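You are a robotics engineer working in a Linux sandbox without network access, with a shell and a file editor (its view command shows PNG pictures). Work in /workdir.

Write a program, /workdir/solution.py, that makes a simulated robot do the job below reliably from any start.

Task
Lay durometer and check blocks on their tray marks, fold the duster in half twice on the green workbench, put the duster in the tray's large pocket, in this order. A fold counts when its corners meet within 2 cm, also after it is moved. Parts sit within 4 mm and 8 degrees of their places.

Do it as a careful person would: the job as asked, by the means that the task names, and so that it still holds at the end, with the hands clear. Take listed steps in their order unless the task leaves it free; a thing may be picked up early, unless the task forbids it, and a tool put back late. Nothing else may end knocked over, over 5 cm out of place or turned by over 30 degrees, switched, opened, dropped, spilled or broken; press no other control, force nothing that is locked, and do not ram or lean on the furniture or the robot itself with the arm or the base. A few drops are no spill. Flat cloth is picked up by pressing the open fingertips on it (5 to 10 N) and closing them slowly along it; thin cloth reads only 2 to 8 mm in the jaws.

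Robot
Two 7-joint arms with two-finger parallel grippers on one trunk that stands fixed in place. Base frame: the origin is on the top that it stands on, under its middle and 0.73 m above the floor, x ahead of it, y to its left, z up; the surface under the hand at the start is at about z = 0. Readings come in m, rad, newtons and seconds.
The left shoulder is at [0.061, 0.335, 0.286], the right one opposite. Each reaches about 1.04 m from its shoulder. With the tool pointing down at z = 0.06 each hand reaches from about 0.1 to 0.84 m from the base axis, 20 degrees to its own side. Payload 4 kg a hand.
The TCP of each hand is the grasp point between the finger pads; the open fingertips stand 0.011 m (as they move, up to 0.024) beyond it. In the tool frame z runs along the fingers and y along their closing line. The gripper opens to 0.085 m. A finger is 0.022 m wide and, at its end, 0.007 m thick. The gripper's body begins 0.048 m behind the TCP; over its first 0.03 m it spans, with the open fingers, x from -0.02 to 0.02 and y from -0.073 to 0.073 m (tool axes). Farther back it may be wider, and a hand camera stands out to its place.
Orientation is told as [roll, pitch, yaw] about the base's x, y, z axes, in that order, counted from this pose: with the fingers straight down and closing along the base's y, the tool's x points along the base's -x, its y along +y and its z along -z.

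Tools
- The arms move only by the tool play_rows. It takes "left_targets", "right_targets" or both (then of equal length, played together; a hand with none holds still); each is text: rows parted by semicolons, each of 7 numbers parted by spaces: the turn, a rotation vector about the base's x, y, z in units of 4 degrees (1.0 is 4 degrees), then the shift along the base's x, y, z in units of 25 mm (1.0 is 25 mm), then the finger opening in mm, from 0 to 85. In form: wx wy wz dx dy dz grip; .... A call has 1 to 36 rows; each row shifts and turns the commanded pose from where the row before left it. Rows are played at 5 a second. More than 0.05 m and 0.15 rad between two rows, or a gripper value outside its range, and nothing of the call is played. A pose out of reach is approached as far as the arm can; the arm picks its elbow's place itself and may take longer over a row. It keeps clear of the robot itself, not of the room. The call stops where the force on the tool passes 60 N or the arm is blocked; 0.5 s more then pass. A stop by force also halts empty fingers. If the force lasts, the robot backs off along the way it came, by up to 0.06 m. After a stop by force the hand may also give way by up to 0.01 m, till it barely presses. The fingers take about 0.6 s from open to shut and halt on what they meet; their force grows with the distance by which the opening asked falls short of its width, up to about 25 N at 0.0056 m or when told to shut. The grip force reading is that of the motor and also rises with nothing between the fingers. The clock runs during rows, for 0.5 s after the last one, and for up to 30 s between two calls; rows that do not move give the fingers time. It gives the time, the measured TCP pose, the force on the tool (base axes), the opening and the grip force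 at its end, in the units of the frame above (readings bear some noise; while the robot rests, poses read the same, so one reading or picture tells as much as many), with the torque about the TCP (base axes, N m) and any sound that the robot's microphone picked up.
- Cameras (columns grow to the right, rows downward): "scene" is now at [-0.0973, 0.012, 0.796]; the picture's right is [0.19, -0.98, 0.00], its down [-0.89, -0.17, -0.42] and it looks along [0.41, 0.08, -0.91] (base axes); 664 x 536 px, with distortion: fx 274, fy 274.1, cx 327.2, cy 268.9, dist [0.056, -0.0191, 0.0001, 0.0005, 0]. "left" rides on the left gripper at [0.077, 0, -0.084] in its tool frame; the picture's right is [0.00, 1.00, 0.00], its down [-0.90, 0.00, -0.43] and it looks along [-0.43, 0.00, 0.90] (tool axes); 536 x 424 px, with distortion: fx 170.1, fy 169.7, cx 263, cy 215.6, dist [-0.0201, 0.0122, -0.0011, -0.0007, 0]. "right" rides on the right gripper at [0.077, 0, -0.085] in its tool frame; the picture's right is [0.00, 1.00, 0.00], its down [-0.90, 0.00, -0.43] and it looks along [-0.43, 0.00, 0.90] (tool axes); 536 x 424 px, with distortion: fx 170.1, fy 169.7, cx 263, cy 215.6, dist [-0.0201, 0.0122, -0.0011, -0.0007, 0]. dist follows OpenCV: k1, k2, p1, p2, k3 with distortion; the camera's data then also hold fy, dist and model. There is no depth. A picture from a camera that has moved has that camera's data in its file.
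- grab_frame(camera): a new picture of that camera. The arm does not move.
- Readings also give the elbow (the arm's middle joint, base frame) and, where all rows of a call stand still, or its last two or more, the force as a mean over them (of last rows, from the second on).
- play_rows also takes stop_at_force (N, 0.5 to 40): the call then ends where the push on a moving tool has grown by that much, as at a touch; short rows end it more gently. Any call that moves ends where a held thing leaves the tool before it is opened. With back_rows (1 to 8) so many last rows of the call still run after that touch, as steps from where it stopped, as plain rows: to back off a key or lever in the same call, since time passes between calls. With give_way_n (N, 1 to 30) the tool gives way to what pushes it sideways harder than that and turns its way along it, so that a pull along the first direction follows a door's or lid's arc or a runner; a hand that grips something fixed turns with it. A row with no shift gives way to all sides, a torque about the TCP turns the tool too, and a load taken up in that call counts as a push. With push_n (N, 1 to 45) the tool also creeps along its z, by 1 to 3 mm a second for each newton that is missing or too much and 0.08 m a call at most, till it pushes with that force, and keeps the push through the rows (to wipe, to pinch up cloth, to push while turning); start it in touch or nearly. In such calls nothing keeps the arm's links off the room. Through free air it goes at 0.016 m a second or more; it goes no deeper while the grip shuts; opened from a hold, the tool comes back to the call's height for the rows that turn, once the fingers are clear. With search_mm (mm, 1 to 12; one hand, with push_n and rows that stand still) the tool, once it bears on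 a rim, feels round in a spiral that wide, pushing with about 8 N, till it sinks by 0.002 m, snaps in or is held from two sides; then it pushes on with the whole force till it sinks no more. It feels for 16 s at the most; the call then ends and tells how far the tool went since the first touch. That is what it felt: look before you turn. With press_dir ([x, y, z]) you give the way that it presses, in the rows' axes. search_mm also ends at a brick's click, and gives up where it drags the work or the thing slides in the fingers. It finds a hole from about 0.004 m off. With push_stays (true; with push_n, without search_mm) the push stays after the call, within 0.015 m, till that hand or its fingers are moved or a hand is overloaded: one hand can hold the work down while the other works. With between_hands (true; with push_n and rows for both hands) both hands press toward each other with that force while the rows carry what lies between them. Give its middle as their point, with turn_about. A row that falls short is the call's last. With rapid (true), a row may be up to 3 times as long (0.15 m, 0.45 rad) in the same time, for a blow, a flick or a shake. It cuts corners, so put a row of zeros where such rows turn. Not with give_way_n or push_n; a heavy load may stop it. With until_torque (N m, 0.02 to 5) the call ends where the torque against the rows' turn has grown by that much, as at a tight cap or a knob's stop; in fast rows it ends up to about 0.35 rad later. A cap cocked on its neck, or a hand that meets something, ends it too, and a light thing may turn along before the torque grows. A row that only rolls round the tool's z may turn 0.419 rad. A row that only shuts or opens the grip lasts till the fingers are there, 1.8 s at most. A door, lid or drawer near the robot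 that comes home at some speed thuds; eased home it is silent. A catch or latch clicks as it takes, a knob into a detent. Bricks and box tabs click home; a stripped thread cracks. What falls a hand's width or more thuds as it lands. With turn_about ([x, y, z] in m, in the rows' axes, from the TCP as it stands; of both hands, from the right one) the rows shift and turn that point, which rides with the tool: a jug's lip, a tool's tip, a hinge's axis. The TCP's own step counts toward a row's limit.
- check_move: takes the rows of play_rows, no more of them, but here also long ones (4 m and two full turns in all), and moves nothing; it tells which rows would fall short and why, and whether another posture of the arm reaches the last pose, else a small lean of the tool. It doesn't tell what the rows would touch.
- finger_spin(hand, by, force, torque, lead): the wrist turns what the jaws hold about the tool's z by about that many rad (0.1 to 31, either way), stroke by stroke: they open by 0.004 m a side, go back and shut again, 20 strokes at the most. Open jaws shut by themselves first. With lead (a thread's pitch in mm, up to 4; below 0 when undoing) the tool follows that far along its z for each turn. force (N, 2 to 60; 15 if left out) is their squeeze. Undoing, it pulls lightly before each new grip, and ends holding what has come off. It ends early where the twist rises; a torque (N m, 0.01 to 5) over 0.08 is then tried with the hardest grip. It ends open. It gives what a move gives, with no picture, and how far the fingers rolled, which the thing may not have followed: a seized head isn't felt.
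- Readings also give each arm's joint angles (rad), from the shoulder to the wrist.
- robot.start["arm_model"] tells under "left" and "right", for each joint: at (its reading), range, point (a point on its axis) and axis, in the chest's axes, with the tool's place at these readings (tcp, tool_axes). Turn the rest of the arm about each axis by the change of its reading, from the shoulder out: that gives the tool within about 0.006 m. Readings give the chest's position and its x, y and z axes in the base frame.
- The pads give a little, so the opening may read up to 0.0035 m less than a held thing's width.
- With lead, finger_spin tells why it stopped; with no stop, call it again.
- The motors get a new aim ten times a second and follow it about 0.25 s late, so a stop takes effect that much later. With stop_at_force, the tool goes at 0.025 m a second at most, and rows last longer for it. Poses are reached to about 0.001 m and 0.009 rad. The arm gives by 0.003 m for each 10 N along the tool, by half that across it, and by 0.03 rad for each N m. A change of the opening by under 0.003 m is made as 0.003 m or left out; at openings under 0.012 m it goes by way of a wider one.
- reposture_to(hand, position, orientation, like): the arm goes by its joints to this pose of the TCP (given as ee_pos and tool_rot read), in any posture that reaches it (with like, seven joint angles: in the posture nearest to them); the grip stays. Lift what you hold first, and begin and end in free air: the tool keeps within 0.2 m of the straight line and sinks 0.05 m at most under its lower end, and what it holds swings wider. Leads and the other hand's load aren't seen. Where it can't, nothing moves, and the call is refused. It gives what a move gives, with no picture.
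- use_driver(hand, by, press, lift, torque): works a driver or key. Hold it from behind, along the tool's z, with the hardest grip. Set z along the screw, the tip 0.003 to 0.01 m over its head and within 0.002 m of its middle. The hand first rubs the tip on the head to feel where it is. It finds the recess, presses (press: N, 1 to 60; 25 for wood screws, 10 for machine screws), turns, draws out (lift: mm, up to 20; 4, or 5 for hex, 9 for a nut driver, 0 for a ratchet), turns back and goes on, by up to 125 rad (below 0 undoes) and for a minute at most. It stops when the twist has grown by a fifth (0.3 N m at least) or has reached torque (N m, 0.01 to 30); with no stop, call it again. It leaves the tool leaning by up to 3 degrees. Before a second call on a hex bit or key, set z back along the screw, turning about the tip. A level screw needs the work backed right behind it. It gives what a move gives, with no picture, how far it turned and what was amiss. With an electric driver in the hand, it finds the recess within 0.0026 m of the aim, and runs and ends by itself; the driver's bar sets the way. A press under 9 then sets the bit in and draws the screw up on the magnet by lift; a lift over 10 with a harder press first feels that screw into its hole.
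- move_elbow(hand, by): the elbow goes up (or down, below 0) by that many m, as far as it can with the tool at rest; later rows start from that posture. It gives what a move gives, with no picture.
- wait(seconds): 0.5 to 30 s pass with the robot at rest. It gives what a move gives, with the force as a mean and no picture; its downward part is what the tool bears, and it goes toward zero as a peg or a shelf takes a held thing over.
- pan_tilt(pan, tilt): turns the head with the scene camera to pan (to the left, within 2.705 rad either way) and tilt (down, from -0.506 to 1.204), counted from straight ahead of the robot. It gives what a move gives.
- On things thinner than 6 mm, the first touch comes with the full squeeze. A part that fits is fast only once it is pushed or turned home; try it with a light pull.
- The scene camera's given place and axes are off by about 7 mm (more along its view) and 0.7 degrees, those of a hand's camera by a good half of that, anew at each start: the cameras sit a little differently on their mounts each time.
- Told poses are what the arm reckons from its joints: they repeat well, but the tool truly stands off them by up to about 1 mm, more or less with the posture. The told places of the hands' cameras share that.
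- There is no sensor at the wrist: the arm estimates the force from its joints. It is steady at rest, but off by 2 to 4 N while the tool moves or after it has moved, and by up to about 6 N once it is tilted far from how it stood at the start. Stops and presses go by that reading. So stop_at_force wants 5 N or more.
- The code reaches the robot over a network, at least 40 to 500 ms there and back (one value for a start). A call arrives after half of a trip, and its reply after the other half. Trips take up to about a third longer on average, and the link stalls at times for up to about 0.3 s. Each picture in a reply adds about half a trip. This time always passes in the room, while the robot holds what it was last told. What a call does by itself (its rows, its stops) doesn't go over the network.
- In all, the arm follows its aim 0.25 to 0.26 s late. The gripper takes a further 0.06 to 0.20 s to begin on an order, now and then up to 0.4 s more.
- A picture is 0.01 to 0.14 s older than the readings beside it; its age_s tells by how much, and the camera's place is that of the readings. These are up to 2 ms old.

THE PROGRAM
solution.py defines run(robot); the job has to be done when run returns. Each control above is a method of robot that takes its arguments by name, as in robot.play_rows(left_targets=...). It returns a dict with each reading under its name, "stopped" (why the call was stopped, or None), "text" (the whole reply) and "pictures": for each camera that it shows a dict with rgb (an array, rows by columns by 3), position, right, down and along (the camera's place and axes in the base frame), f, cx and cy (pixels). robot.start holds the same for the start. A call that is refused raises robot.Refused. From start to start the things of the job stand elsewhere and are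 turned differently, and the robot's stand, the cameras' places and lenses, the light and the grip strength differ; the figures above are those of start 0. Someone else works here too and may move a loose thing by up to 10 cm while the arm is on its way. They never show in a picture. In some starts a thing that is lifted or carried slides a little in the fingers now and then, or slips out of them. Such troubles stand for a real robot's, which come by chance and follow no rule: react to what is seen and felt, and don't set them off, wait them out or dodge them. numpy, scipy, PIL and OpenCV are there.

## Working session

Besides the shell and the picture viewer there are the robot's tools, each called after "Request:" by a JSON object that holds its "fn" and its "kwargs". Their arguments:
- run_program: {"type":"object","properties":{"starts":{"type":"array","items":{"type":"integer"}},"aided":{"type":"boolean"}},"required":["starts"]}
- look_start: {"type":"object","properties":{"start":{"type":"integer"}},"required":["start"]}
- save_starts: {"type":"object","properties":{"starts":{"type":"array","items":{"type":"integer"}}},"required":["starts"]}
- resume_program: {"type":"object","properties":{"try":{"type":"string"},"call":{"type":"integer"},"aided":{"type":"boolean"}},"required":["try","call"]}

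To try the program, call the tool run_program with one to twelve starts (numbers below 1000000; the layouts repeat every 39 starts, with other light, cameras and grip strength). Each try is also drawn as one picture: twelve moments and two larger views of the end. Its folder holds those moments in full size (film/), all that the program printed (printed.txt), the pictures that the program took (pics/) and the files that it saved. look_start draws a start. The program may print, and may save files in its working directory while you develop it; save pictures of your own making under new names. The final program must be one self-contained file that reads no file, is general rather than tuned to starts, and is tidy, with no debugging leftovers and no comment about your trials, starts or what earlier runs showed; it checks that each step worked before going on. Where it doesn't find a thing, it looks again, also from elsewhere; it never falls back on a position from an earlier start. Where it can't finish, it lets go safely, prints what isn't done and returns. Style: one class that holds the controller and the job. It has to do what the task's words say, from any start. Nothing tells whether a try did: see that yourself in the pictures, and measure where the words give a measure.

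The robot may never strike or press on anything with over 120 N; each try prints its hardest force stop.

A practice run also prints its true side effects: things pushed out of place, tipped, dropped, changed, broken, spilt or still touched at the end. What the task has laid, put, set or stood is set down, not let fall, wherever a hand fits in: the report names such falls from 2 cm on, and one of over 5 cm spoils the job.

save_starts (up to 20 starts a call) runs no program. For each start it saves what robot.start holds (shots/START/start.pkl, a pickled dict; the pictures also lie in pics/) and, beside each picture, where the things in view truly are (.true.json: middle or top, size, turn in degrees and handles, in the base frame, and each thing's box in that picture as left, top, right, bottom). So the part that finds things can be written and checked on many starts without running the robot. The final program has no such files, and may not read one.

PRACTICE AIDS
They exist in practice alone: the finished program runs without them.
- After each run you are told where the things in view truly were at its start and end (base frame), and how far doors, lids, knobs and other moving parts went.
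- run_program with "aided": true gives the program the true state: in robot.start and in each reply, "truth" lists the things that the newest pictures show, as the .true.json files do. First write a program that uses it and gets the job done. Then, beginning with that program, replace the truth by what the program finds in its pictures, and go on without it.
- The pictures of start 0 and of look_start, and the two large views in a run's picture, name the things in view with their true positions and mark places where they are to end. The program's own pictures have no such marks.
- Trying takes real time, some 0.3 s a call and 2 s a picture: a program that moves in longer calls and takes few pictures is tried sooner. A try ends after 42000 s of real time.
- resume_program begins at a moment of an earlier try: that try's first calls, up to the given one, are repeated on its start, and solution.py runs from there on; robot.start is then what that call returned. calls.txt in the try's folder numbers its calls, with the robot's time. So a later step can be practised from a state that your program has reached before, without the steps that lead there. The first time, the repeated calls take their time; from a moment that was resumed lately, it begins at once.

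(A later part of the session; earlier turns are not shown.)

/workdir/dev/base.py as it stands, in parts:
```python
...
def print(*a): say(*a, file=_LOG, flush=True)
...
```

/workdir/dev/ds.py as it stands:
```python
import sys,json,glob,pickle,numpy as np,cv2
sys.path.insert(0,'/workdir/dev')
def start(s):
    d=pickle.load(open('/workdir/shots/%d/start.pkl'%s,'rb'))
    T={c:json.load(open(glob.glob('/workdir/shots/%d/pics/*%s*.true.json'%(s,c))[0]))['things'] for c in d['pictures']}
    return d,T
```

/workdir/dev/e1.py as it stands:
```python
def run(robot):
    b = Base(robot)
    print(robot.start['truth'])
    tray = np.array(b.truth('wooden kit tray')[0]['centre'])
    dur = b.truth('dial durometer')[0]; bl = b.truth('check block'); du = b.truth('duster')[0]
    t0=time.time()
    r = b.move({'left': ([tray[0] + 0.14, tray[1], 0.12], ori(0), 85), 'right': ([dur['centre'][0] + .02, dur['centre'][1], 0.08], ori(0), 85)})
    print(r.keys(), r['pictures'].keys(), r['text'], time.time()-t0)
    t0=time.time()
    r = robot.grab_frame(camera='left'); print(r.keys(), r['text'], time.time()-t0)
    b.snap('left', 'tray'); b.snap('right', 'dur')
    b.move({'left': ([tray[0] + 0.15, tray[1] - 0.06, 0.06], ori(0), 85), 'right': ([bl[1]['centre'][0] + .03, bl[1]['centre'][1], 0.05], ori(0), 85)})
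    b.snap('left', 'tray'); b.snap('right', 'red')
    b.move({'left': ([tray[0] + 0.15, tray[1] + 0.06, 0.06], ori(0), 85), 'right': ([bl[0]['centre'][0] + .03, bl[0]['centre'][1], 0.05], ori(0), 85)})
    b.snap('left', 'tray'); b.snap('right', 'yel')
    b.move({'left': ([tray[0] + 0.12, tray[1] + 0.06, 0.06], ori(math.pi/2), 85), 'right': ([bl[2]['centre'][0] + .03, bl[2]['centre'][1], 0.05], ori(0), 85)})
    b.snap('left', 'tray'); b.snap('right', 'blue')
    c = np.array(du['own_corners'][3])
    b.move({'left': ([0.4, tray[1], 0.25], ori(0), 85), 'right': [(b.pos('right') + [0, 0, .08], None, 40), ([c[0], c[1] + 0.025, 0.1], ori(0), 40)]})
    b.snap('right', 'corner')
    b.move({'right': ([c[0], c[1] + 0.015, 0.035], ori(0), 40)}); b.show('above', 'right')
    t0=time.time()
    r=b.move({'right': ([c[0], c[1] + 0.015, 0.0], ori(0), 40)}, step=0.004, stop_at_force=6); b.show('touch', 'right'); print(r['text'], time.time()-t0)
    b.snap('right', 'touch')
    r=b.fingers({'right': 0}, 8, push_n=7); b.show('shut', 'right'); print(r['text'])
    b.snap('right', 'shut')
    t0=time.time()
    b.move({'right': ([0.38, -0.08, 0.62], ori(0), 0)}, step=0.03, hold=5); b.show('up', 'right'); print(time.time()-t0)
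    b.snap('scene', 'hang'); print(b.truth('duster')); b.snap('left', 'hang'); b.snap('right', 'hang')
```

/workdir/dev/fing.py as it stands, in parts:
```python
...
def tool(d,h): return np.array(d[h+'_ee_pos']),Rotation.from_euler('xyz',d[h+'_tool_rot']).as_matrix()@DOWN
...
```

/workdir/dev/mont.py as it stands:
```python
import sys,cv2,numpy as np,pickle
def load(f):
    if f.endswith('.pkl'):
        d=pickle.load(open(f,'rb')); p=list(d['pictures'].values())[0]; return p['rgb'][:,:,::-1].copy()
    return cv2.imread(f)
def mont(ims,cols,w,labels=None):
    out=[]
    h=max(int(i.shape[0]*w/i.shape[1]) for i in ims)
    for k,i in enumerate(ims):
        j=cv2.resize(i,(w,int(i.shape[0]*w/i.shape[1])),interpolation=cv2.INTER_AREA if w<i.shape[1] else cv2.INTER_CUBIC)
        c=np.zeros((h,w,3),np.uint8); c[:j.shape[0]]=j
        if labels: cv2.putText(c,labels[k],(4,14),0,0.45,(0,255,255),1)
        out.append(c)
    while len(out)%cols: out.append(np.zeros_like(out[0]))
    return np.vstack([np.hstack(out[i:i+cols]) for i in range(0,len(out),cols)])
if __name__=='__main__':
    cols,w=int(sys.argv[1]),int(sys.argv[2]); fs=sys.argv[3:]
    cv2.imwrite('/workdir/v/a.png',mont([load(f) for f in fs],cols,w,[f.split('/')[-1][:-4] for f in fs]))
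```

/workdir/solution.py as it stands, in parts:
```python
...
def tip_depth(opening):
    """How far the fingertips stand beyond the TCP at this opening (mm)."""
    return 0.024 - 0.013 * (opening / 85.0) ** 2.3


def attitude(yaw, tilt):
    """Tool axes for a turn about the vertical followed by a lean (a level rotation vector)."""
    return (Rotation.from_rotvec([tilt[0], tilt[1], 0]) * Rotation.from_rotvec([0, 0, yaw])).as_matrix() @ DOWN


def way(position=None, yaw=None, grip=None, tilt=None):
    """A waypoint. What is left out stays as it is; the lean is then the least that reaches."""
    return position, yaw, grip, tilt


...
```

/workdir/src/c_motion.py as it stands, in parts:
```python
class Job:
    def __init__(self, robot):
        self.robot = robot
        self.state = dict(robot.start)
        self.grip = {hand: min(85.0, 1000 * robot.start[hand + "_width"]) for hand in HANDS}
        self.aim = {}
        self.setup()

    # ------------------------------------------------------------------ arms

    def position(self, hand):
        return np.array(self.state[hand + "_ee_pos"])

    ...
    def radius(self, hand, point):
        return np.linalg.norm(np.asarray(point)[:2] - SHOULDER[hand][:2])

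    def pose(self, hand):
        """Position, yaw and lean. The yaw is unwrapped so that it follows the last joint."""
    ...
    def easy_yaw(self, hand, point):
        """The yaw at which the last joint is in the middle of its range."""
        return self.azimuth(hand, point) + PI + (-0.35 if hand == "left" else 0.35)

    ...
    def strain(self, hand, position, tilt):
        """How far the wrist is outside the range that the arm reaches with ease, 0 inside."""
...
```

View /workdir/v/a.png

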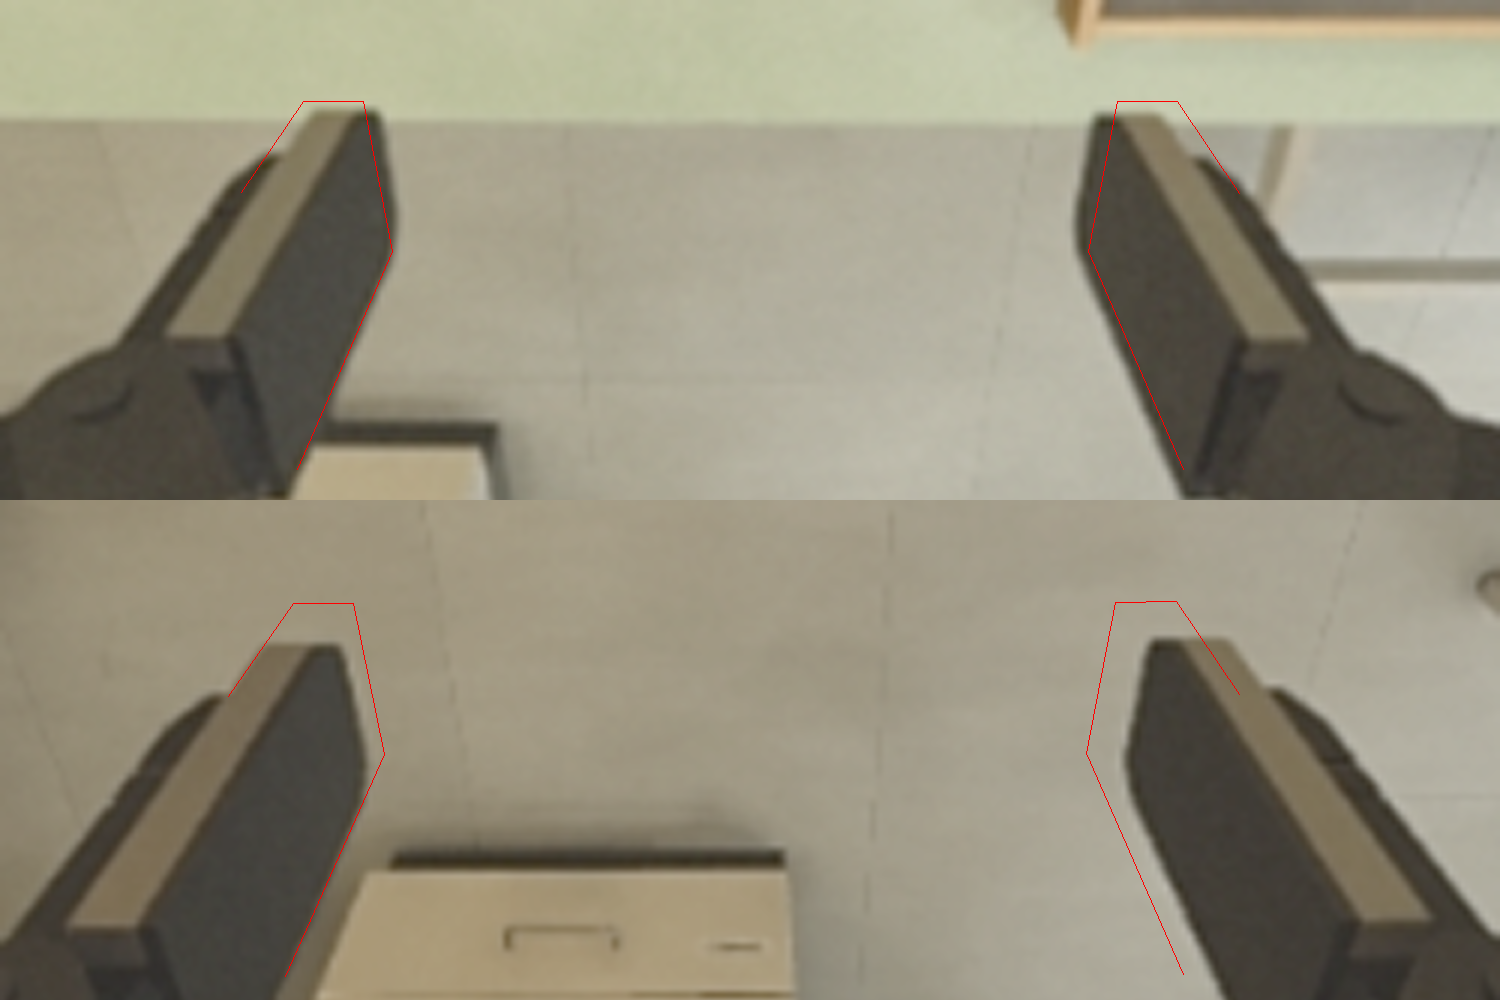

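```bash
cd /workdir; cat > src/a_head.py <<'E'
import math
from collections import namedtuple

import cv2
import numpy as np
from scipy.optimize import least_squares
from scipy.spatial.transform import Rotation

PI = math.pi
HANDS = ("left", "right")
DOWN = np.diag([-1.0, 1.0, -1.0])
UP = np.array([0.0, 0.0, 1.0])
LEVEL = np.zeros(2)

# The robot
SHOULDER = {"left": np.array([0.061, 0.335, 0.286]), "right": np.array([0.061, -0.335, 0.286])}
POSTS = np.array([[0.0, 0.0], [0.061, 0.335], [0.061, -0.335]])
UPPER_ARM, FOREARM, TOOL = 0.421, 0.314, 0.31
FINGER = 0.007
CAMERA_OFFSET = 0.077

# The parts. Their own x runs along the label or from the dial to the foot; the jaws close across it.
Shape = namedtuple("Shape", "height width grip_along grip_height radius")
BLOCK = Shape(0.020, 0.030, 0.0, 0.0095, 0.022)
SHAPES = {"durometer": Shape(0.024, 0.024, 0.011, 0.004, 0.057), "yellow": BLOCK, "red": BLOCK, "blue": BLOCK}
BLOCKS = ("yellow", "red", "blue")
DIAL_RADIUS, DIAL_OFFSET = 0.023, 0.0265

# The tray. Its x runs along the row of marks and its y from the marks to the pocket.
TRAY_HALF = np.array([0.125, 0.155])
TRAY_FLOOR = 0.008
MARKS = {"durometer": (-0.054, -0.108), "yellow": (0.020, -0.108), "red": (0.057, -0.108), "blue": (0.095, -0.108)}
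POCKET, POCKET_HALF = np.array([0.0, 0.043]), np.array([0.117, 0.104])

# Ranges of hue, saturation and value in pictures balanced so that the bench has BENCH_RGB.
BENCH_RGB = np.array([0.53, 0.59, 0.43])
COLOURS = {
    "green": ((62, 115), (0.13, 0.50), (0.20, 2.0)),
    "orange": ((17, 37), (0.62, 1.0), (0.12, 2.0)),
    "yellow": ((40, 60), (0.55, 1.0), (0.22, 2.0)),
    "red": ((-15, 18), (0.50, 1.0), (0.12, 2.0)),
    "blue": ((190, 240), (0.25, 1.0), (0.10, 2.0)),
    "teal": ((132, 182), (0.24, 1.0), (0.10, 0.6)),
    "white": ((-60, 300), (0.0, 0.33), (0.55, 2.0)),
    "dark": ((-60, 300), (0.0, 1.0), (0.0, 0.40)),
}

View = namedtuple("View", "rgb place axes lens")
Plan = namedtuple("Plan", "grid rgb hsv seen step")
Place = namedtuple("Place", "point angle base")


def wrap(angle, period=2 * PI):
    return (angle + period / 2) % period - period / 2


def unit(vector):
    vector = np.asarray(vector, float)
    return vector / max(np.linalg.norm(vector), 1e-9)


def distance(a, b):
    return np.linalg.norm(np.asarray(a)[..., :2] - np.asarray(b)[..., :2], axis=-1)


def heading(vector):
    return math.atan2(vector[1], vector[0])


def towards(angle):
    return np.array([math.cos(angle), math.sin(angle)])


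def normal(vector):
    return np.array([-vector[1], vector[0]])


def frame(angle):
    """Rows: the two level axes of something that is turned by this angle."""
    return np.array([towards(angle), normal(towards(angle))])


def at(point, z):
    return np.array([point[0], point[1], z])


def outside(points, corners):
    """About how far the points lie outside the convex hull of the corners; below 0 inside."""
    corners = np.asarray(corners)
    hull = corners[cv2.convexHull(corners.astype(np.float32), returnPoints=False)[:, 0]]
    sides = np.roll(hull, -1, axis=0) - hull
    normals = np.stack([sides[:, 1], -sides[:, 0]], 1) / np.maximum(np.linalg.norm(sides, axis=1), 1e-9)[:, None]
    return (np.asarray(points)[..., :2] @ normals.T - (hull * normals).sum(1)).max(-1)


def rectangle(centre, half, angle):
    return centre + (np.array([[1, 1], [-1, 1], [-1, -1], [1, -1]]) * half) @ frame(angle)


def tip_depth(opening):
    """How far the fingertips stand beyond the TCP at this opening (mm)."""
    return 0.024 - 0.013 * (opening / 85.0) ** 2.3


def attitude(yaw, tilt):
    """Tool axes for a turn about the vertical followed by a lean (a level rotation vector)."""
    return (Rotation.from_rotvec([tilt[0], tilt[1], 0]) * Rotation.from_rotvec([0, 0, yaw])).as_matrix() @ DOWN


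def way(position=None, yaw=None, grip=None, tilt=None):
    """A waypoint. What is left out stays as it is; the lean is then the least that reaches."""
    return position, yaw, grip, tilt


def project(view, points):
    """The pixels at which points of the base frame appear."""
    local = (points - view.place) @ view.axes.T
    depth = np.maximum(local[..., 2], 1e-3)
    x, y = np.clip(local[..., 0] / depth, -2.5, 2.5), np.clip(local[..., 1] / depth, -2.5, 2.5)
    fx, fy, cx, cy, k1, k2, p1, p2, k3 = view.lens
    r2 = x * x + y * y
    radial = 1 + r2 * (k1 + r2 * (k2 + r2 * k3))
    pixels = np.stack([fx * (x * radial + 2 * p1 * x * y + p2 * (r2 + 2 * x * x)) + cx,
                       fy * (y * radial + 2 * p2 * x * y + p1 * (r2 + 2 * y * y)) + cy], -1)
    return np.where((r2 < 3.6)[..., None], pixels, -1.0)


def along_ray(view, points, z_from, z_to):
    """Where the lines of sight through points at one height pass another height."""
    return view.place[:2] + (points - view.place[:2]) * (view.place[2] - z_to) / (view.place[2] - z_from)


def plan_view(view, centre, half, z, step):
    """The picture redrawn as a map of the level plane at height z."""
    half = np.broadcast_to(half, 2)
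    xs, ys = (centre[k] + np.arange(-half[k], half[k], step) for k in (0, 1))
    grid = np.stack(np.meshgrid(xs, ys, indexing="ij"), -1)
    pixels = project(view, np.dstack([grid, np.full(grid.shape[:2], z)])).astype(np.float32)
    rgb = cv2.remap(view.rgb, pixels, None, cv2.INTER_LINEAR)
    hsv = cv2.cvtColor(rgb, cv2.COLOR_RGB2HSV)
    hsv[..., 0] = (hsv[..., 0] + 60) % 360 - 60
    seen = ((pixels > 1) & (pixels < np.array(view.rgb.shape[1::-1]) - 2)).all(-1)
    return Plan(grid, rgb, hsv, seen, step)


def coloured(plan, *colours):
    mask = np.zeros_like(plan.seen)
    for colour in colours:
        low, high = np.array(COLOURS[colour]).T
        mask |= ((plan.hsv >= low) & (plan.hsv <= high)).all(-1)
    return mask & plan.seen


def grown(plan, mask, by):
    """The mask widened by a length, or narrowed if that is below 0."""
    size = 2 * max(1, round(abs(by) / plan.step)) + 1
    kernel = cv2.getStructuringElement(cv2.MORPH_ELLIPSE, (size, size))
    return (cv2.dilate if by > 0 else cv2.erode)(mask.astype(np.uint8), kernel) > 0


def patches(plan, mask, least, most=np.inf):
    """The connected patches of a mask whose area lies between the limits, holes filled, largest first."""
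    contours = cv2.findContours(mask.astype(np.uint8), cv2.RETR_EXTERNAL, cv2.CHAIN_APPROX_NONE)[0]
    areas = [(cv2.contourArea(contour) + len(contour) / 2) * plan.step ** 2 for contour in contours]
    return [cv2.drawContours(np.zeros(mask.shape, np.uint8), contours, int(k), 1, -1) > 0
            for k in np.argsort(areas)[::-1] if least <= areas[k] <= most]


def rim(plan, patch):
    return patch & ~grown(plan, patch, -plan.step)


def share_around(plan, patch, mask, near=0.003, far=0.010):
    """Which share of the patch's surroundings the mask covers."""
    return mask[grown(plan, patch, far) & ~grown(plan, patch, near)].mean()


def main_axis(points, weights=None):
    return np.linalg.eigh(np.cov(points.T, aweights=weights))[1][:, 1]


class Setback(Exception):
    """A step did not work out as it should."""


E
python3 - <<'E'
import re
s=open('/workdir/src/c_motion.py').read()
s=s.replace('''        self.aim = {}
        self.setup()
''','''        self.aim = {}
        self.mounts = {camera: np.zeros(6) for camera in robot.start["pictures"]}
        self.gains = {camera: self.balance(camera, picture) for camera, picture in robot.start["pictures"].items()}
        self.calibrated = set()
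        self.bench = self.tray = self.heap = None
        self.places = {}
''')
s=s.replace("return np.linalg.norm(np.asarray(point)[:2] - SHOULDER[hand][:2])","return distance(point, SHOULDER[hand])")
open('/workdir/src/c_motion.py','w').write(s)
E
cat > src/d_vision.py <<'E'

    # --------------------------------------------------------------- cameras

    def view(self, camera, picture, gain=1.0):
        """A picture with its camera's pose, corrected by what is known of the mount."""
        axes = Rotation.from_matrix([picture["right"], picture["down"], picture["along"]])
        mount = self.mounts[camera]
        lens = [picture["f"], picture.get("fy", picture["f"]), picture["cx"], picture["cy"], *picture.get("dist", [0] * 5)]
        return View((picture["rgb"] * (gain / 255)).astype(np.float32), picture["position"] + axes.inv().apply(mount[:3]),
                    (Rotation.from_rotvec(mount[3:]) * axes).as_matrix(), lens)

    def look(self, camera):
        return self.view(camera, self.robot.grab_frame(camera=camera)["pictures"][camera], self.gains[camera])

    def balance(self, camera, picture):
        """The gains that give the bench its standard colour in this camera."""
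        plan = plan_view(self.view(camera, picture), (0.3, 0.0), (0.2, 0.4), 0.0, 0.005)
        red, green, blue = np.moveaxis(plan.rgb, -1, 0)
        return BENCH_RGB / np.median(plan.rgb[(green > 0.93 * red) & (green > 1.12 * blue) & (green > 0.2)], axis=0)

    def viewpoint(self, hand, point, z, yaw=None, ahead=CAMERA_OFFSET):
        """A waypoint from which the point lies so far toward the camera's side of the tool."""
        now, easy = self.pose(hand)[3], self.easy_yaw(hand, point)
        if yaw is None:
            yaw = min(easy + np.linspace(-2.2, 2.2, 23), key=lambda y: abs(y - now) + 30 * self.strain(
                hand, at(point[:2] + ahead * towards(y), z), LEVEL))
        return way(at(point[:2] + ahead * towards(yaw), z), yaw)

    def look_at(self, hand, point, z, yaw=None, ahead=CAMERA_OFFSET):
        self.travel(hand, self.viewpoint(hand, point, z, yaw, ahead))
        return self.look(hand)

    def calibrate(self, hand, point, z):
        """Finds how the hand's camera sits on its mount, from labels at height z seen from several sides."""
        easy, sightings = self.easy_yaw(hand, point), []
        stations = [(-1.9, 0.02, 0.10), (-0.9, 0.11, 0.08), (0.0, 0.02, 0.14), (0.9, 0.077, 0.08), (1.9, 0.05, 0.10)]
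        for turn, ahead, height in stations[::1 if self.pose(hand)[3] < easy else -1]:
            view = self.look_at(hand, point, height, easy + turn, ahead)
            for colour in BLOCKS:
                label = self.label(view, colour, point, z, 0.055)
                if label is not None:
                    sightings.append((colour, view, view.axes @ (at(label.point, z) - view.place)))

        def misses(mount):
            hits = {}
            for colour, view, ray in sightings:
                place = view.place + view.axes.T @ mount[:3]
                ray = view.axes.T @ Rotation.from_rotvec(mount[3:]).inv().apply(ray)
                hits.setdefault(colour, []).append(place[:2] + ray[:2] * (z - place[2]) / ray[2])
            return np.concatenate([(hit - np.mean(hit, axis=0)).ravel() for hit in hits.values()])

        if len(sightings) >= 4:
            doubt = np.array([0.003] * 3 + [0.005] * 3)
            fit = least_squares(lambda x: np.append(misses(x * doubt) / 0.0003, x), np.zeros(6), loss="soft_l1", f_scale=2)
            if np.median(np.abs(misses(fit.x * doubt))) < 0.0005:
                self.mounts[hand] += fit.x * doubt
                self.calibrated.add(hand)

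    # ------------------------------------------------ finding parts and marks

    def lettered(self, view, colour, near, z, reach):
        """The patch of a colour with white lettering that lies nearest: its map, mask and ink."""
        plan = plan_view(view, near, reach + 0.03, z, 0.001)
        found = patches(plan, coloured(plan, colour), 0.0003, 0.003)
        for patch in sorted(found, key=lambda patch: distance(plan.grid[patch].mean(0), near)):
            middle = plan.grid[patch].mean(0)
            fine = plan_view(view, middle, 0.04, z, 0.0004)
            body = coloured(fine, colour) & (outside(fine.grid, plan.grid[patch]) < 0.004)
            body = grown(fine, grown(fine, body, -0.0005), 0.0005)
            if distance(middle, near) > reach or body.sum() < 1000:
                continue
            depth = -outside(fine.grid, fine.grid[rim(fine, body)])
            pale = fine.rgb.min(-1) - np.percentile(fine.rgb.min(-1)[body], 60)
            peak = np.percentile(pale[depth > 0.001], 97)
            ink = np.clip(pale - 0.4 * peak, 0, None) * (depth > 0.001)
            if peak > 0.12:
                return fine, depth > 0, ink
        return None

    def label(self, view, colour, near, z, reach):
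        """The middle of the lettering on a block or mark, and the direction in which it reads."""
        found = self.lettered(view, colour, near, z, reach)
        return found and self.read(found[0], found[2], z)

    def read(self, plan, ink, z):
        points, weights = plan.grid[ink > 0], ink[ink > 0]
        middle, axis = np.average(points, axis=0, weights=weights), main_axis(points, weights)
        along = (points - middle) @ axis
        # The space before the unit letter lies past the middle.
        before, after = (weights[np.abs(along - place) < 0.0015].sum() for place in (-0.003, 0.003))
        return Place(middle, heading(axis if before > after else -axis), z)

    def square(self, view, colour, near, base, height, reach):
        """The place of a check block, or with no height of its mark, from its outline and lettering."""
        top = base + height
        found = self.lettered(view, colour, near, top, reach)
        if found is None:
            return None
        plan, patch, ink = found
        label = self.read(plan, ink, top)
        edge = plan.grid[rim(plan, patch) & grown(plan, coloured(plan, colour), 0.001)]

        def misses(x):
            corners = rectangle(x[:2], BLOCK.width / 2, x[2])
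            return np.append(outside(edge, np.vstack([corners, along_ray(view, corners, base, top)])) - x[3], 3 * x[3])

        fit = least_squares(misses, [*label.point, label.angle, 0.0], x_scale=[1, 1, 50, 1], loss="cauchy", f_scale=0.0004)
        if np.median(np.abs(fit.fun)) > 0.001 or distance(fit.x, label.point) > 0.005:
            return None
        return Place(fit.x[:2], fit.x[2], base)

    def durometer(self, view, near, base, reach):
        """The durometer's place, from its dial and its neck."""
        top = base + SHAPES["durometer"].height
        plan = plan_view(view, near, reach + 0.08, top, 0.001)
        radii = np.hypot(*np.mgrid[-28:29, -28:29]) * plan.step
        face, ring = (radii < DIAL_RADIUS - 0.001) * 1.0, (np.abs(radii - DIAL_RADIUS - 0.003) < 0.002) * 1.0
        dial_like = cv2.filter2D(plan.rgb.min(-1), -1, face / face.sum() - ring / ring.sum())
        for neck in patches(plan, coloured(plan, "teal"), 0.0004, 0.004):
            middle = plan.grid[neck].mean(0)
            score = dial_like * (np.abs(distance(plan.grid, middle) - 0.045) < 0.015)
            if score.max() < 0.1 or distance(middle, near) > reach + 0.03:
                continue
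            dial = self.circle(view, plan.grid.reshape(-1, 2)[score.argmax()], top)
            # The neck's side shows too, so its middle is taken at half its height.
            axis = unit(along_ray(view, middle, top, base + 0.012) - dial)
            return Place(dial + DIAL_OFFSET * axis, heading(axis), base)
        return None

    def circle(self, view, centre, z):
        """The middle of a pale disc of the dial's size."""
        spokes = np.array([towards(angle) for angle in np.linspace(0, 2 * PI, 90, endpoint=False)])
        radii = DIAL_RADIUS + np.arange(-0.003, 0.003, 0.0001)
        for _ in range(2):
            points = centre + spokes[:, None] * radii[:, None]
            pixels = project(view, np.dstack([points, np.full(points.shape[:2], z)])).astype(np.float32)
            pale = cv2.remap(view.rgb, pixels, None, cv2.INTER_CUBIC).min(-1)
            edge = points[np.arange(len(spokes)), 5 + (pale[:, :-10] - pale[:, 10:]).argmax(1)]
            centre = least_squares(lambda x: distance(edge, x) - x[2], [*centre, DIAL_RADIUS], loss="cauchy", f_scale=0.0002).x[:2]
        return centre

    def keyhole(self, view, near, reach):
        """The place of the durometer's mark, a pale outline on the dark foam."""
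        plan = plan_view(view, near, reach + 0.06, TRAY_FLOOR, 0.0007)
        for patch in patches(plan, coloured(plan, "white"), 0.002, 0.004):
            points = plan.grid[patch]
            axis = main_axis(points)
            along = (points - points.mean(0)) @ axis
            if share_around(plan, patch, coloured(plan, "dark")) > 0.7 and 0.088 < np.ptp(along) < 0.11:
                shift = (along.min() + along.max()) / 2
                return Place(points.mean(0) + shift * axis, heading(shift * axis), TRAY_FLOOR)
        return None

    def part(self, view, name, near, base=0.0, reach=0.12):
        if name == "durometer":
            return self.durometer(view, near, base, reach)
        return self.square(view, name, near, base, BLOCK.height, reach)

    def mark(self, view, name, near, reach=0.12):
        if name == "durometer":
            return self.keyhole(view, near, reach)
        return self.square(view, name, near, TRAY_FLOOR, 0.0, reach)

    # ------------------------------------------------------------- overview

    def overview(self, view, z=0.01):
        return plan_view(view, (0.3, 0.0), (0.5, 0.85), z, 0.003)

    def find_bench(self, view):
        plan = self.overview(view, 0.0)
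        green = grown(plan, coloured(plan, "green") & (plan.hsv[..., 1] > 0.19), -0.012)
        tops = [patch for patch in patches(plan, green, 0.004) if distance(plan.grid[patch].mean(0), (0.25, 0)) < 0.6]
        points = plan.grid[np.any(tops, axis=0)]
        self.bench = rectangle((points.min(0) + points.max(0)) / 2, np.ptp(points, axis=0) / 2 + 0.012, 0.0)

    def find_heap(self, view):
        """The outline of the duster, wherever it lies on the bench outside the tray."""
        plan = self.overview(view)
        cloth = coloured(plan, "orange") & (outside(plan.grid, self.bench) < 0.02)
        if self.tray:
            cloth &= outside(plan.grid, self.tray_outline()) > 0.015
        found = patches(plan, grown(plan, grown(plan, cloth, -0.003), 0.003), 0.005)
        if found:
            self.heap = cv2.convexHull(plan.grid[found[0]].astype(np.float32))[:, 0].astype(float)
        return bool(found)

    def find_tray(self, view):
        """Finds the tray by its three coloured marks, which lie in a row on the dark foam."""
        plan = self.overview(view, TRAY_FLOOR)
        on_bench = outside(plan.grid, self.bench) < 0.02
        spots = [[plan.grid[patch].mean(0) for patch in patches(plan, coloured(plan, colour) & on_bench, 0.00008, 0.002)]
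                 for colour in BLOCKS]
        span = distance(MARKS["yellow"], MARKS["blue"])
        rows = [(abs(distance(first, last) - span) + distance((first + last) / 2, middle), middle, last - first)
                for first in spots[0] for middle in spots[1] for last in spots[2]]
        if not rows or min(row[0] for row in rows) > 0.016:
            return False
        _, middle, axis = min(rows, key=lambda row: row[0])
        self.note_mark("red", Place(middle, heading(axis), TRAY_FLOOR))
        return True

    def note_mark(self, name, mark):
        self.tray = Place(mark.point - MARKS[name] @ frame(mark.angle), mark.angle, 0.0)

    def in_tray(self, point):
        return self.tray.point + point @ frame(self.tray.angle)

    def tray_outline(self):
        return rectangle(self.tray.point, TRAY_HALF, self.tray.angle)

    def candidates(self, view, name):
        """Where the part may lie, the likeliest place first."""
        plan = self.overview(view)
        mask = coloured(plan, "teal" if name == "durometer" else name) & (outside(plan.grid, self.bench) < 0.01)
        green, found = coloured(plan, "green"), []
        for patch in patches(plan, mask, 0.0001, 0.004):
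            point, area = plan.grid[patch].mean(0), patch.sum() * plan.step ** 2
            if distance(point, self.in_tray(MARKS[name])) > 0.025:
                found.append((min(area / 0.0007, 1.0) * (0.15 + share_around(plan, patch, green, 0.006, 0.015)), point))
        return [point for score, point in sorted(found, key=lambda entry: -entry[0]) if score > 0.08]
E
cat > dev/lib.py <<'E'
import sys,glob,json,os,pickle
import numpy as np,cv2
np.set_printoptions(precision=4,suppress=True,linewidth=200)
src=''.join(open(f).read() for f in sorted(glob.glob('/workdir/src/[a-y]_*.py')))
exec(compile(src,'sol','exec'),globals())
sys.path.insert(0,'/workdir/dev')
from ds import start
from mont import mont
class Fake:
    def __init__(s,d): s.start=d
def job(s):
    d,T=start(s); return Job(Fake(d)),d,T
def loadpic(f):
    p=json.load(open(f[:-4]+'.json')); p['rgb']=cv2.imread(f)[:,:,::-1]; return p
def bgr(x): return (np.clip(x,0,1)[:,:,::-1]*255).astype(np.uint8)
E
cat > dev/t_over.py <<'E'
from lib import *
for s in range(39):
    j,d,T=job(s); v=j.view('scene',d['pictures']['scene'],j.gains['scene']); t=T['scene']
    j.find_bench(v); be=[x for x in t if 'bench' in x['name']][0]['top']; tr=[x for x in t if 'kit' in x['name']][0]['centre']
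    e=np.r_[j.bench.min(0)-(np.array(be[:2])-[.34,.5525]),j.bench.max(0)-(np.array(be[:2])+[.34,.5525])]
    ok=j.find_tray(v); o='scene'
    if not ok: ok=j.find_tray(j.view('left',d['pictures']['left'],j.gains['left'])); o='left'
    out='%d bench %s tray %s'%(s,(e*1000).round(),(o,((j.tray.point-tr[:2])*1000).round(),round(np.degrees(j.tray.angle))) if ok else None)
    if not ok: j.tray=Place(np.array(tr[:2]),PI/2,0)
    j.find_heap(v); du=[x for x in t if x['name']=='duster'][0]
    out+=' heap %d'%(1000*distance(j.heap.mean(0),du['centre']))
    P=[x for x in t if x['name'] in('check block','dial durometer')]
    for n,x in zip(SHAPES,P): out+=' %s%s'%(n[0],[int(1000*distance(c,x['centre'])) for c in j.candidates(v,n)])
    print(out)
E
cd dev; time python3 t_over.py
```

```text
0 bench [-28. -32.  78.  18.] tray ('scene', array([18., -1.]), 94) heap 19 d[28] y[10, 661] r[9] b[8]
1 bench [-142. -392.  201.   -3.] tray ('scene', array([-1., -8.]), 93) heap 50 d[25] y[10] r[10, 745] b[9]
2 bench [ -92. -442.  251.    1.] tray ('scene', array([ -3., -14.]), 97) heap 45 d[32] y[19, 544, 674] r[22] b[18]
3 bench [-109.  -45.  201.   14.] tray ('scene', array([ 5., 14.]), 86) heap 18 d[15] y[16] r[7, 527] b[7]Traceback (most recent call last):
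  File "/workdir/dev/t_over.py", line 4, in <module>
    j.find_bench(v); be=[x for x in t if 'bench' in x['name']][0]['top']; tr=[x for x in t if 'kit' in x['name']][0]['centre']
                                                                             ~~~~~~~~~~~~~~~~~~~~~~~~~~~~~~~~~~~~^^^
IndexError: list index out of range

real	0m2.732s
user	0m2.419s
sys	0m0.337s
```

```bash
cd /workdir/dev; cat > t.py <<'E'
from lib import *
ims=[]
for s in (1,2,4,13,20,36):
    j,d,T=job(s); v=j.view('scene',d['pictures']['scene'],j.gains['scene'])
    plan=j.overview(v,0.0); g=coloured(plan,'green')&(plan.hsv[...,1]>.19)
    im=bgr(plan.rgb).copy(); im[rim(plan,g)]=(255,0,255)
    ims.append(im[::-1,::-1])
cv2.imwrite('../v/a.png',mont(ims,2,700))
E
python3 t.py
```

```text
(no output)
```

View /workdir/v/a.png

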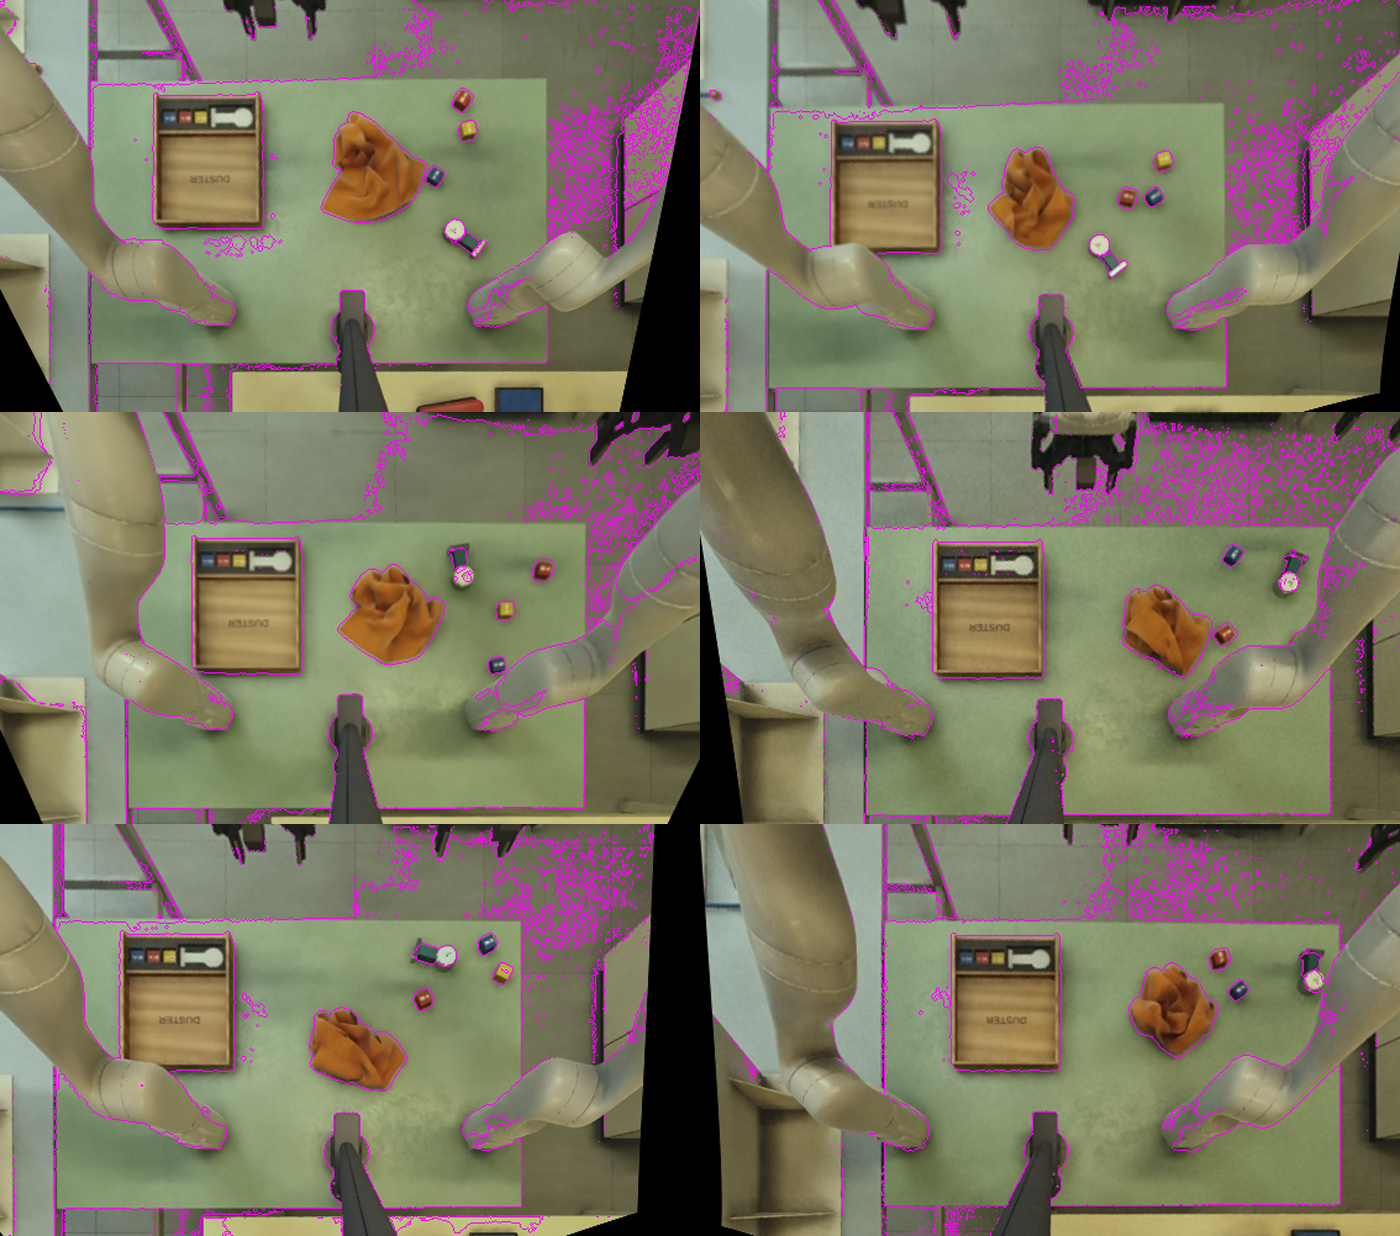

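```bash
cd /workdir/dev; python3 - <<'E'
s=open('/workdir/src/d_vision.py').read()
a=s.index('    def find_bench'); b=s.index('    def find_heap')
s=s[:a]+'''    def find_bench(self, view):
        plan = self.overview(view, 0.0)
        red, green, blue = np.moveaxis(cv2.blur(plan.rgb, (3, 3)), -1, 0)
        top = grown(plan, (green - red > 0.036) & (green - blue > 0.1) & (green > 0.42), -0.009)
        points = plan.grid[np.any(patches(plan, top, 0.015), axis=0)]
        self.bench = rectangle((points.min(0) + points.max(0)) / 2, np.ptp(points, axis=0) / 2 + 0.012, 0.0)

'''+s[b:]
open('/workdir/src/d_vision.py','w').write(s)
s=open('t_over.py').read()
s=s.replace("tr=[x for x in t if 'kit' in x['name']][0]['centre']","tr=[be[0]+.14,be[1]+.262]")
open('t_over.py','w').write(s)
E
time python3 t_over.py
```

```text
0 bench [-16. -23.  24.  15.] tray ('scene', array([18., -1.]), 94) heap 19 d[28] y[10, 661] r[9] b[8]
1 bench [-16. -11.   3.  -3.] tray ('scene', array([-1., -8.]), 93) heap 50 d[25] y[10] r[10] b[9]
2 bench [-29. -10.  -7.  -2.] tray ('scene', array([ -3., -14.]), 97) heap 45 d[32] y[19, 544, 674] r[22] b[18]
3 bench [-13. -15.  21.  11.] tray ('scene', array([ 5., 14.]), 86) heap 18 d[15] y[16] r[7] b[7]
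4 bench [ 3. -7. 31.  4.] tray ('scene', array([17.,  9.]), 88) heap 23 d[36] y[11] r[11] b[12]
5 bench [-17. -10.  -1.  -2.] tray ('scene', array([  1., -12.]), 94) heap 47 d[25] y[10] r[13] b[14]
6 bench [-11.   2.  17.  16.] tray ('scene', array([15.,  4.]), 94) heap 30 d[26] y[6] r[11] b[12]
7 bench [-4.  1. 15.  6.] tray ('scene', array([ 20., -12.]), 98) heap 32 d[12] y[7] r[12, 11] b[7]
8 bench [-27. -10.  -5.   7.] tray ('scene', array([-7., -5.]), 96) heap 38 d[9] y[13] r[13] b[20, 3]
9 bench [-3. -5. 25. 15.] tray ('scene', array([22.,  5.]), 91) heap 32 d[28] y[8] r[7] b[8]
10 bench [-6.  2. 19. 25.] tray ('scene', array([25., 15.]), 92) heap 37 d[12] y[13] r[15, 281, 287] b[16]
11 bench [ -2. -21.  38.  23.] tray ('scene', array([41.,  4.]), 94) heap 12 d[33] y[16] r[14, 443] b[6, 27]
12 bench [-23.  -4.  11.  28.] tray ('scene', array([ 7., 19.]), 91) heap 3 d[27] y[7, 603] r[9] b[9]
13 bench [-15. -12.  19.  11.] tray ('scene', array([5., 9.]), 87) heap 18 d[30] y[] r[0] b[1]
14 bench [-14. -12.  11.   5.] tray ('scene', array([ 15., -14.]), 96) heap 51 d[25] y[6, 441] r[4] b[5]
15 bench [-14.   5.   8.  22.] tray ('scene', array([ 0., 15.]), 89) heap 23 d[17] y[14, 622] r[15] b[22]
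16 bench [-11. -15.   5.  -7.] tray ('scene', array([  0., -14.]), 91) heap 18 d[28] y[11, 492, 513] r[9] b[6]
17 bench [-19. -19.  24.   7.] tray ('scene', array([8., 1.]), 93) heap 8 d[24] y[11] r[12] b[5]
18 bench [-20. -10.  23.  31.] tray ('scene', array([14., 18.]), 91) heap 18 d[8] y[5, 514, 460] r[11] b[6]
19 bench [-14.  -2.  23.  30.] tray ('scene', array([26., 13.]), 96) heap 12 d[19] y[12] r[13, 384] b[13, 21]
20 bench [-20.   2.  14.  31.] tray ('scene', array([10., 19.]), 92) heap 21 d[27] y[13] r[11] b[13]
21 bench [-8. -0. 23. 26.] tray ('scene', array([17., 14.]), 91) heap 24 d[14] y[7, 550, 493, 503] r[11] b[12, 13]
22 bench [-19.  -8.   3.   6.] tray ('scene', array([ 2., -3.]), 94) heap 32 d[21] y[13, 452] r[12] b[17]
23 bench [-8. -6. 20. 14.] tray ('scene', array([12., 16.]), 86) heap 38 d[23] y[6, 421, 402, 408, 405] r[7] b[9]
24 bench [-24. -15.  25.  35.] tray ('scene', array([16., 18.]), 93) heap 3 d[20] y[2, 427] r[1] b[3, 21]
25 bench [-22. -14.  -3.  -0.] tray ('scene', array([  4., -13.]), 94) heap 20 d[8] y[17] r[18, 8] b[15]
26 bench [ -5. -15.  23.   5.] tray ('scene', array([ 0., -3.]), 92) heap 16 d[18] y[5, 479, 483, 505] r[6] b[6]
27 bench [-19.  -8.   6.  15.] tray ('scene', array([5., 6.]), 93) heap 36 d[19] y[7, 462] r[7] b[6]
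28 bench [-13. -17.   9.  -6.] tray ('scene', array([ 21., -26.]), 99) heap 34 d[21] y[7, 539, 492] r[18] b[12]
29 bench [ -4. -20.  36.  15.] tray ('scene', array([34.,  5.]), 91) heap 12 d[20] y[14, 495, 547, 502, 524] r[11] b[7]
30 bench [-10.   1.  21.  24.] tray ('scene', array([25.,  8.]), 95) heap 12 d[14] y[11, 539, 556, 586] r[11] b[19]
31 bench [-11.  11.  11.  25.] tray ('scene', array([ 6., 19.]), 90) heap 38 d[33] y[16, 329] r[22] b[20, 19]
32 bench [-20. -15.  14.  14.] tray ('scene', array([13.,  3.]), 94) heap 24 d[10] y[0] r[2] b[1]
33 bench [-12.   1.   7.  12.] tray ('scene', array([2., 8.]), 87) heap 12 d[25] y[17, 569] r[13] b[23]
34 bench [ -5. -15.  47.  38.] tray ('scene', array([52.,  6.]), 99) heap 15 d[39] y[17, 362] r[18] b[13]
35 bench [-14.  13.   5.  15.] tray ('scene', array([4., 5.]), 94) heap 17 d[5] y[22, 527] r[23] b[21]
36 bench [-11.  14.  11.  19.] tray ('scene', array([ 1., 20.]), 85) heap 8 d[27] y[] r[18] b[19]
37 bench [-14.  -4.  17.  13.] tray ('scene', array([1., 6.]), 91) heap 32 d[27] y[8] r[13] b[11]
38 bench [-20.   3.   5.  17.] tray ('scene', array([4., 3.]), 95) heap 21 d[24] y[16] r[13] b[14]
real	0m17.635s
user	0m16.138s
sys	0m2.246s
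```

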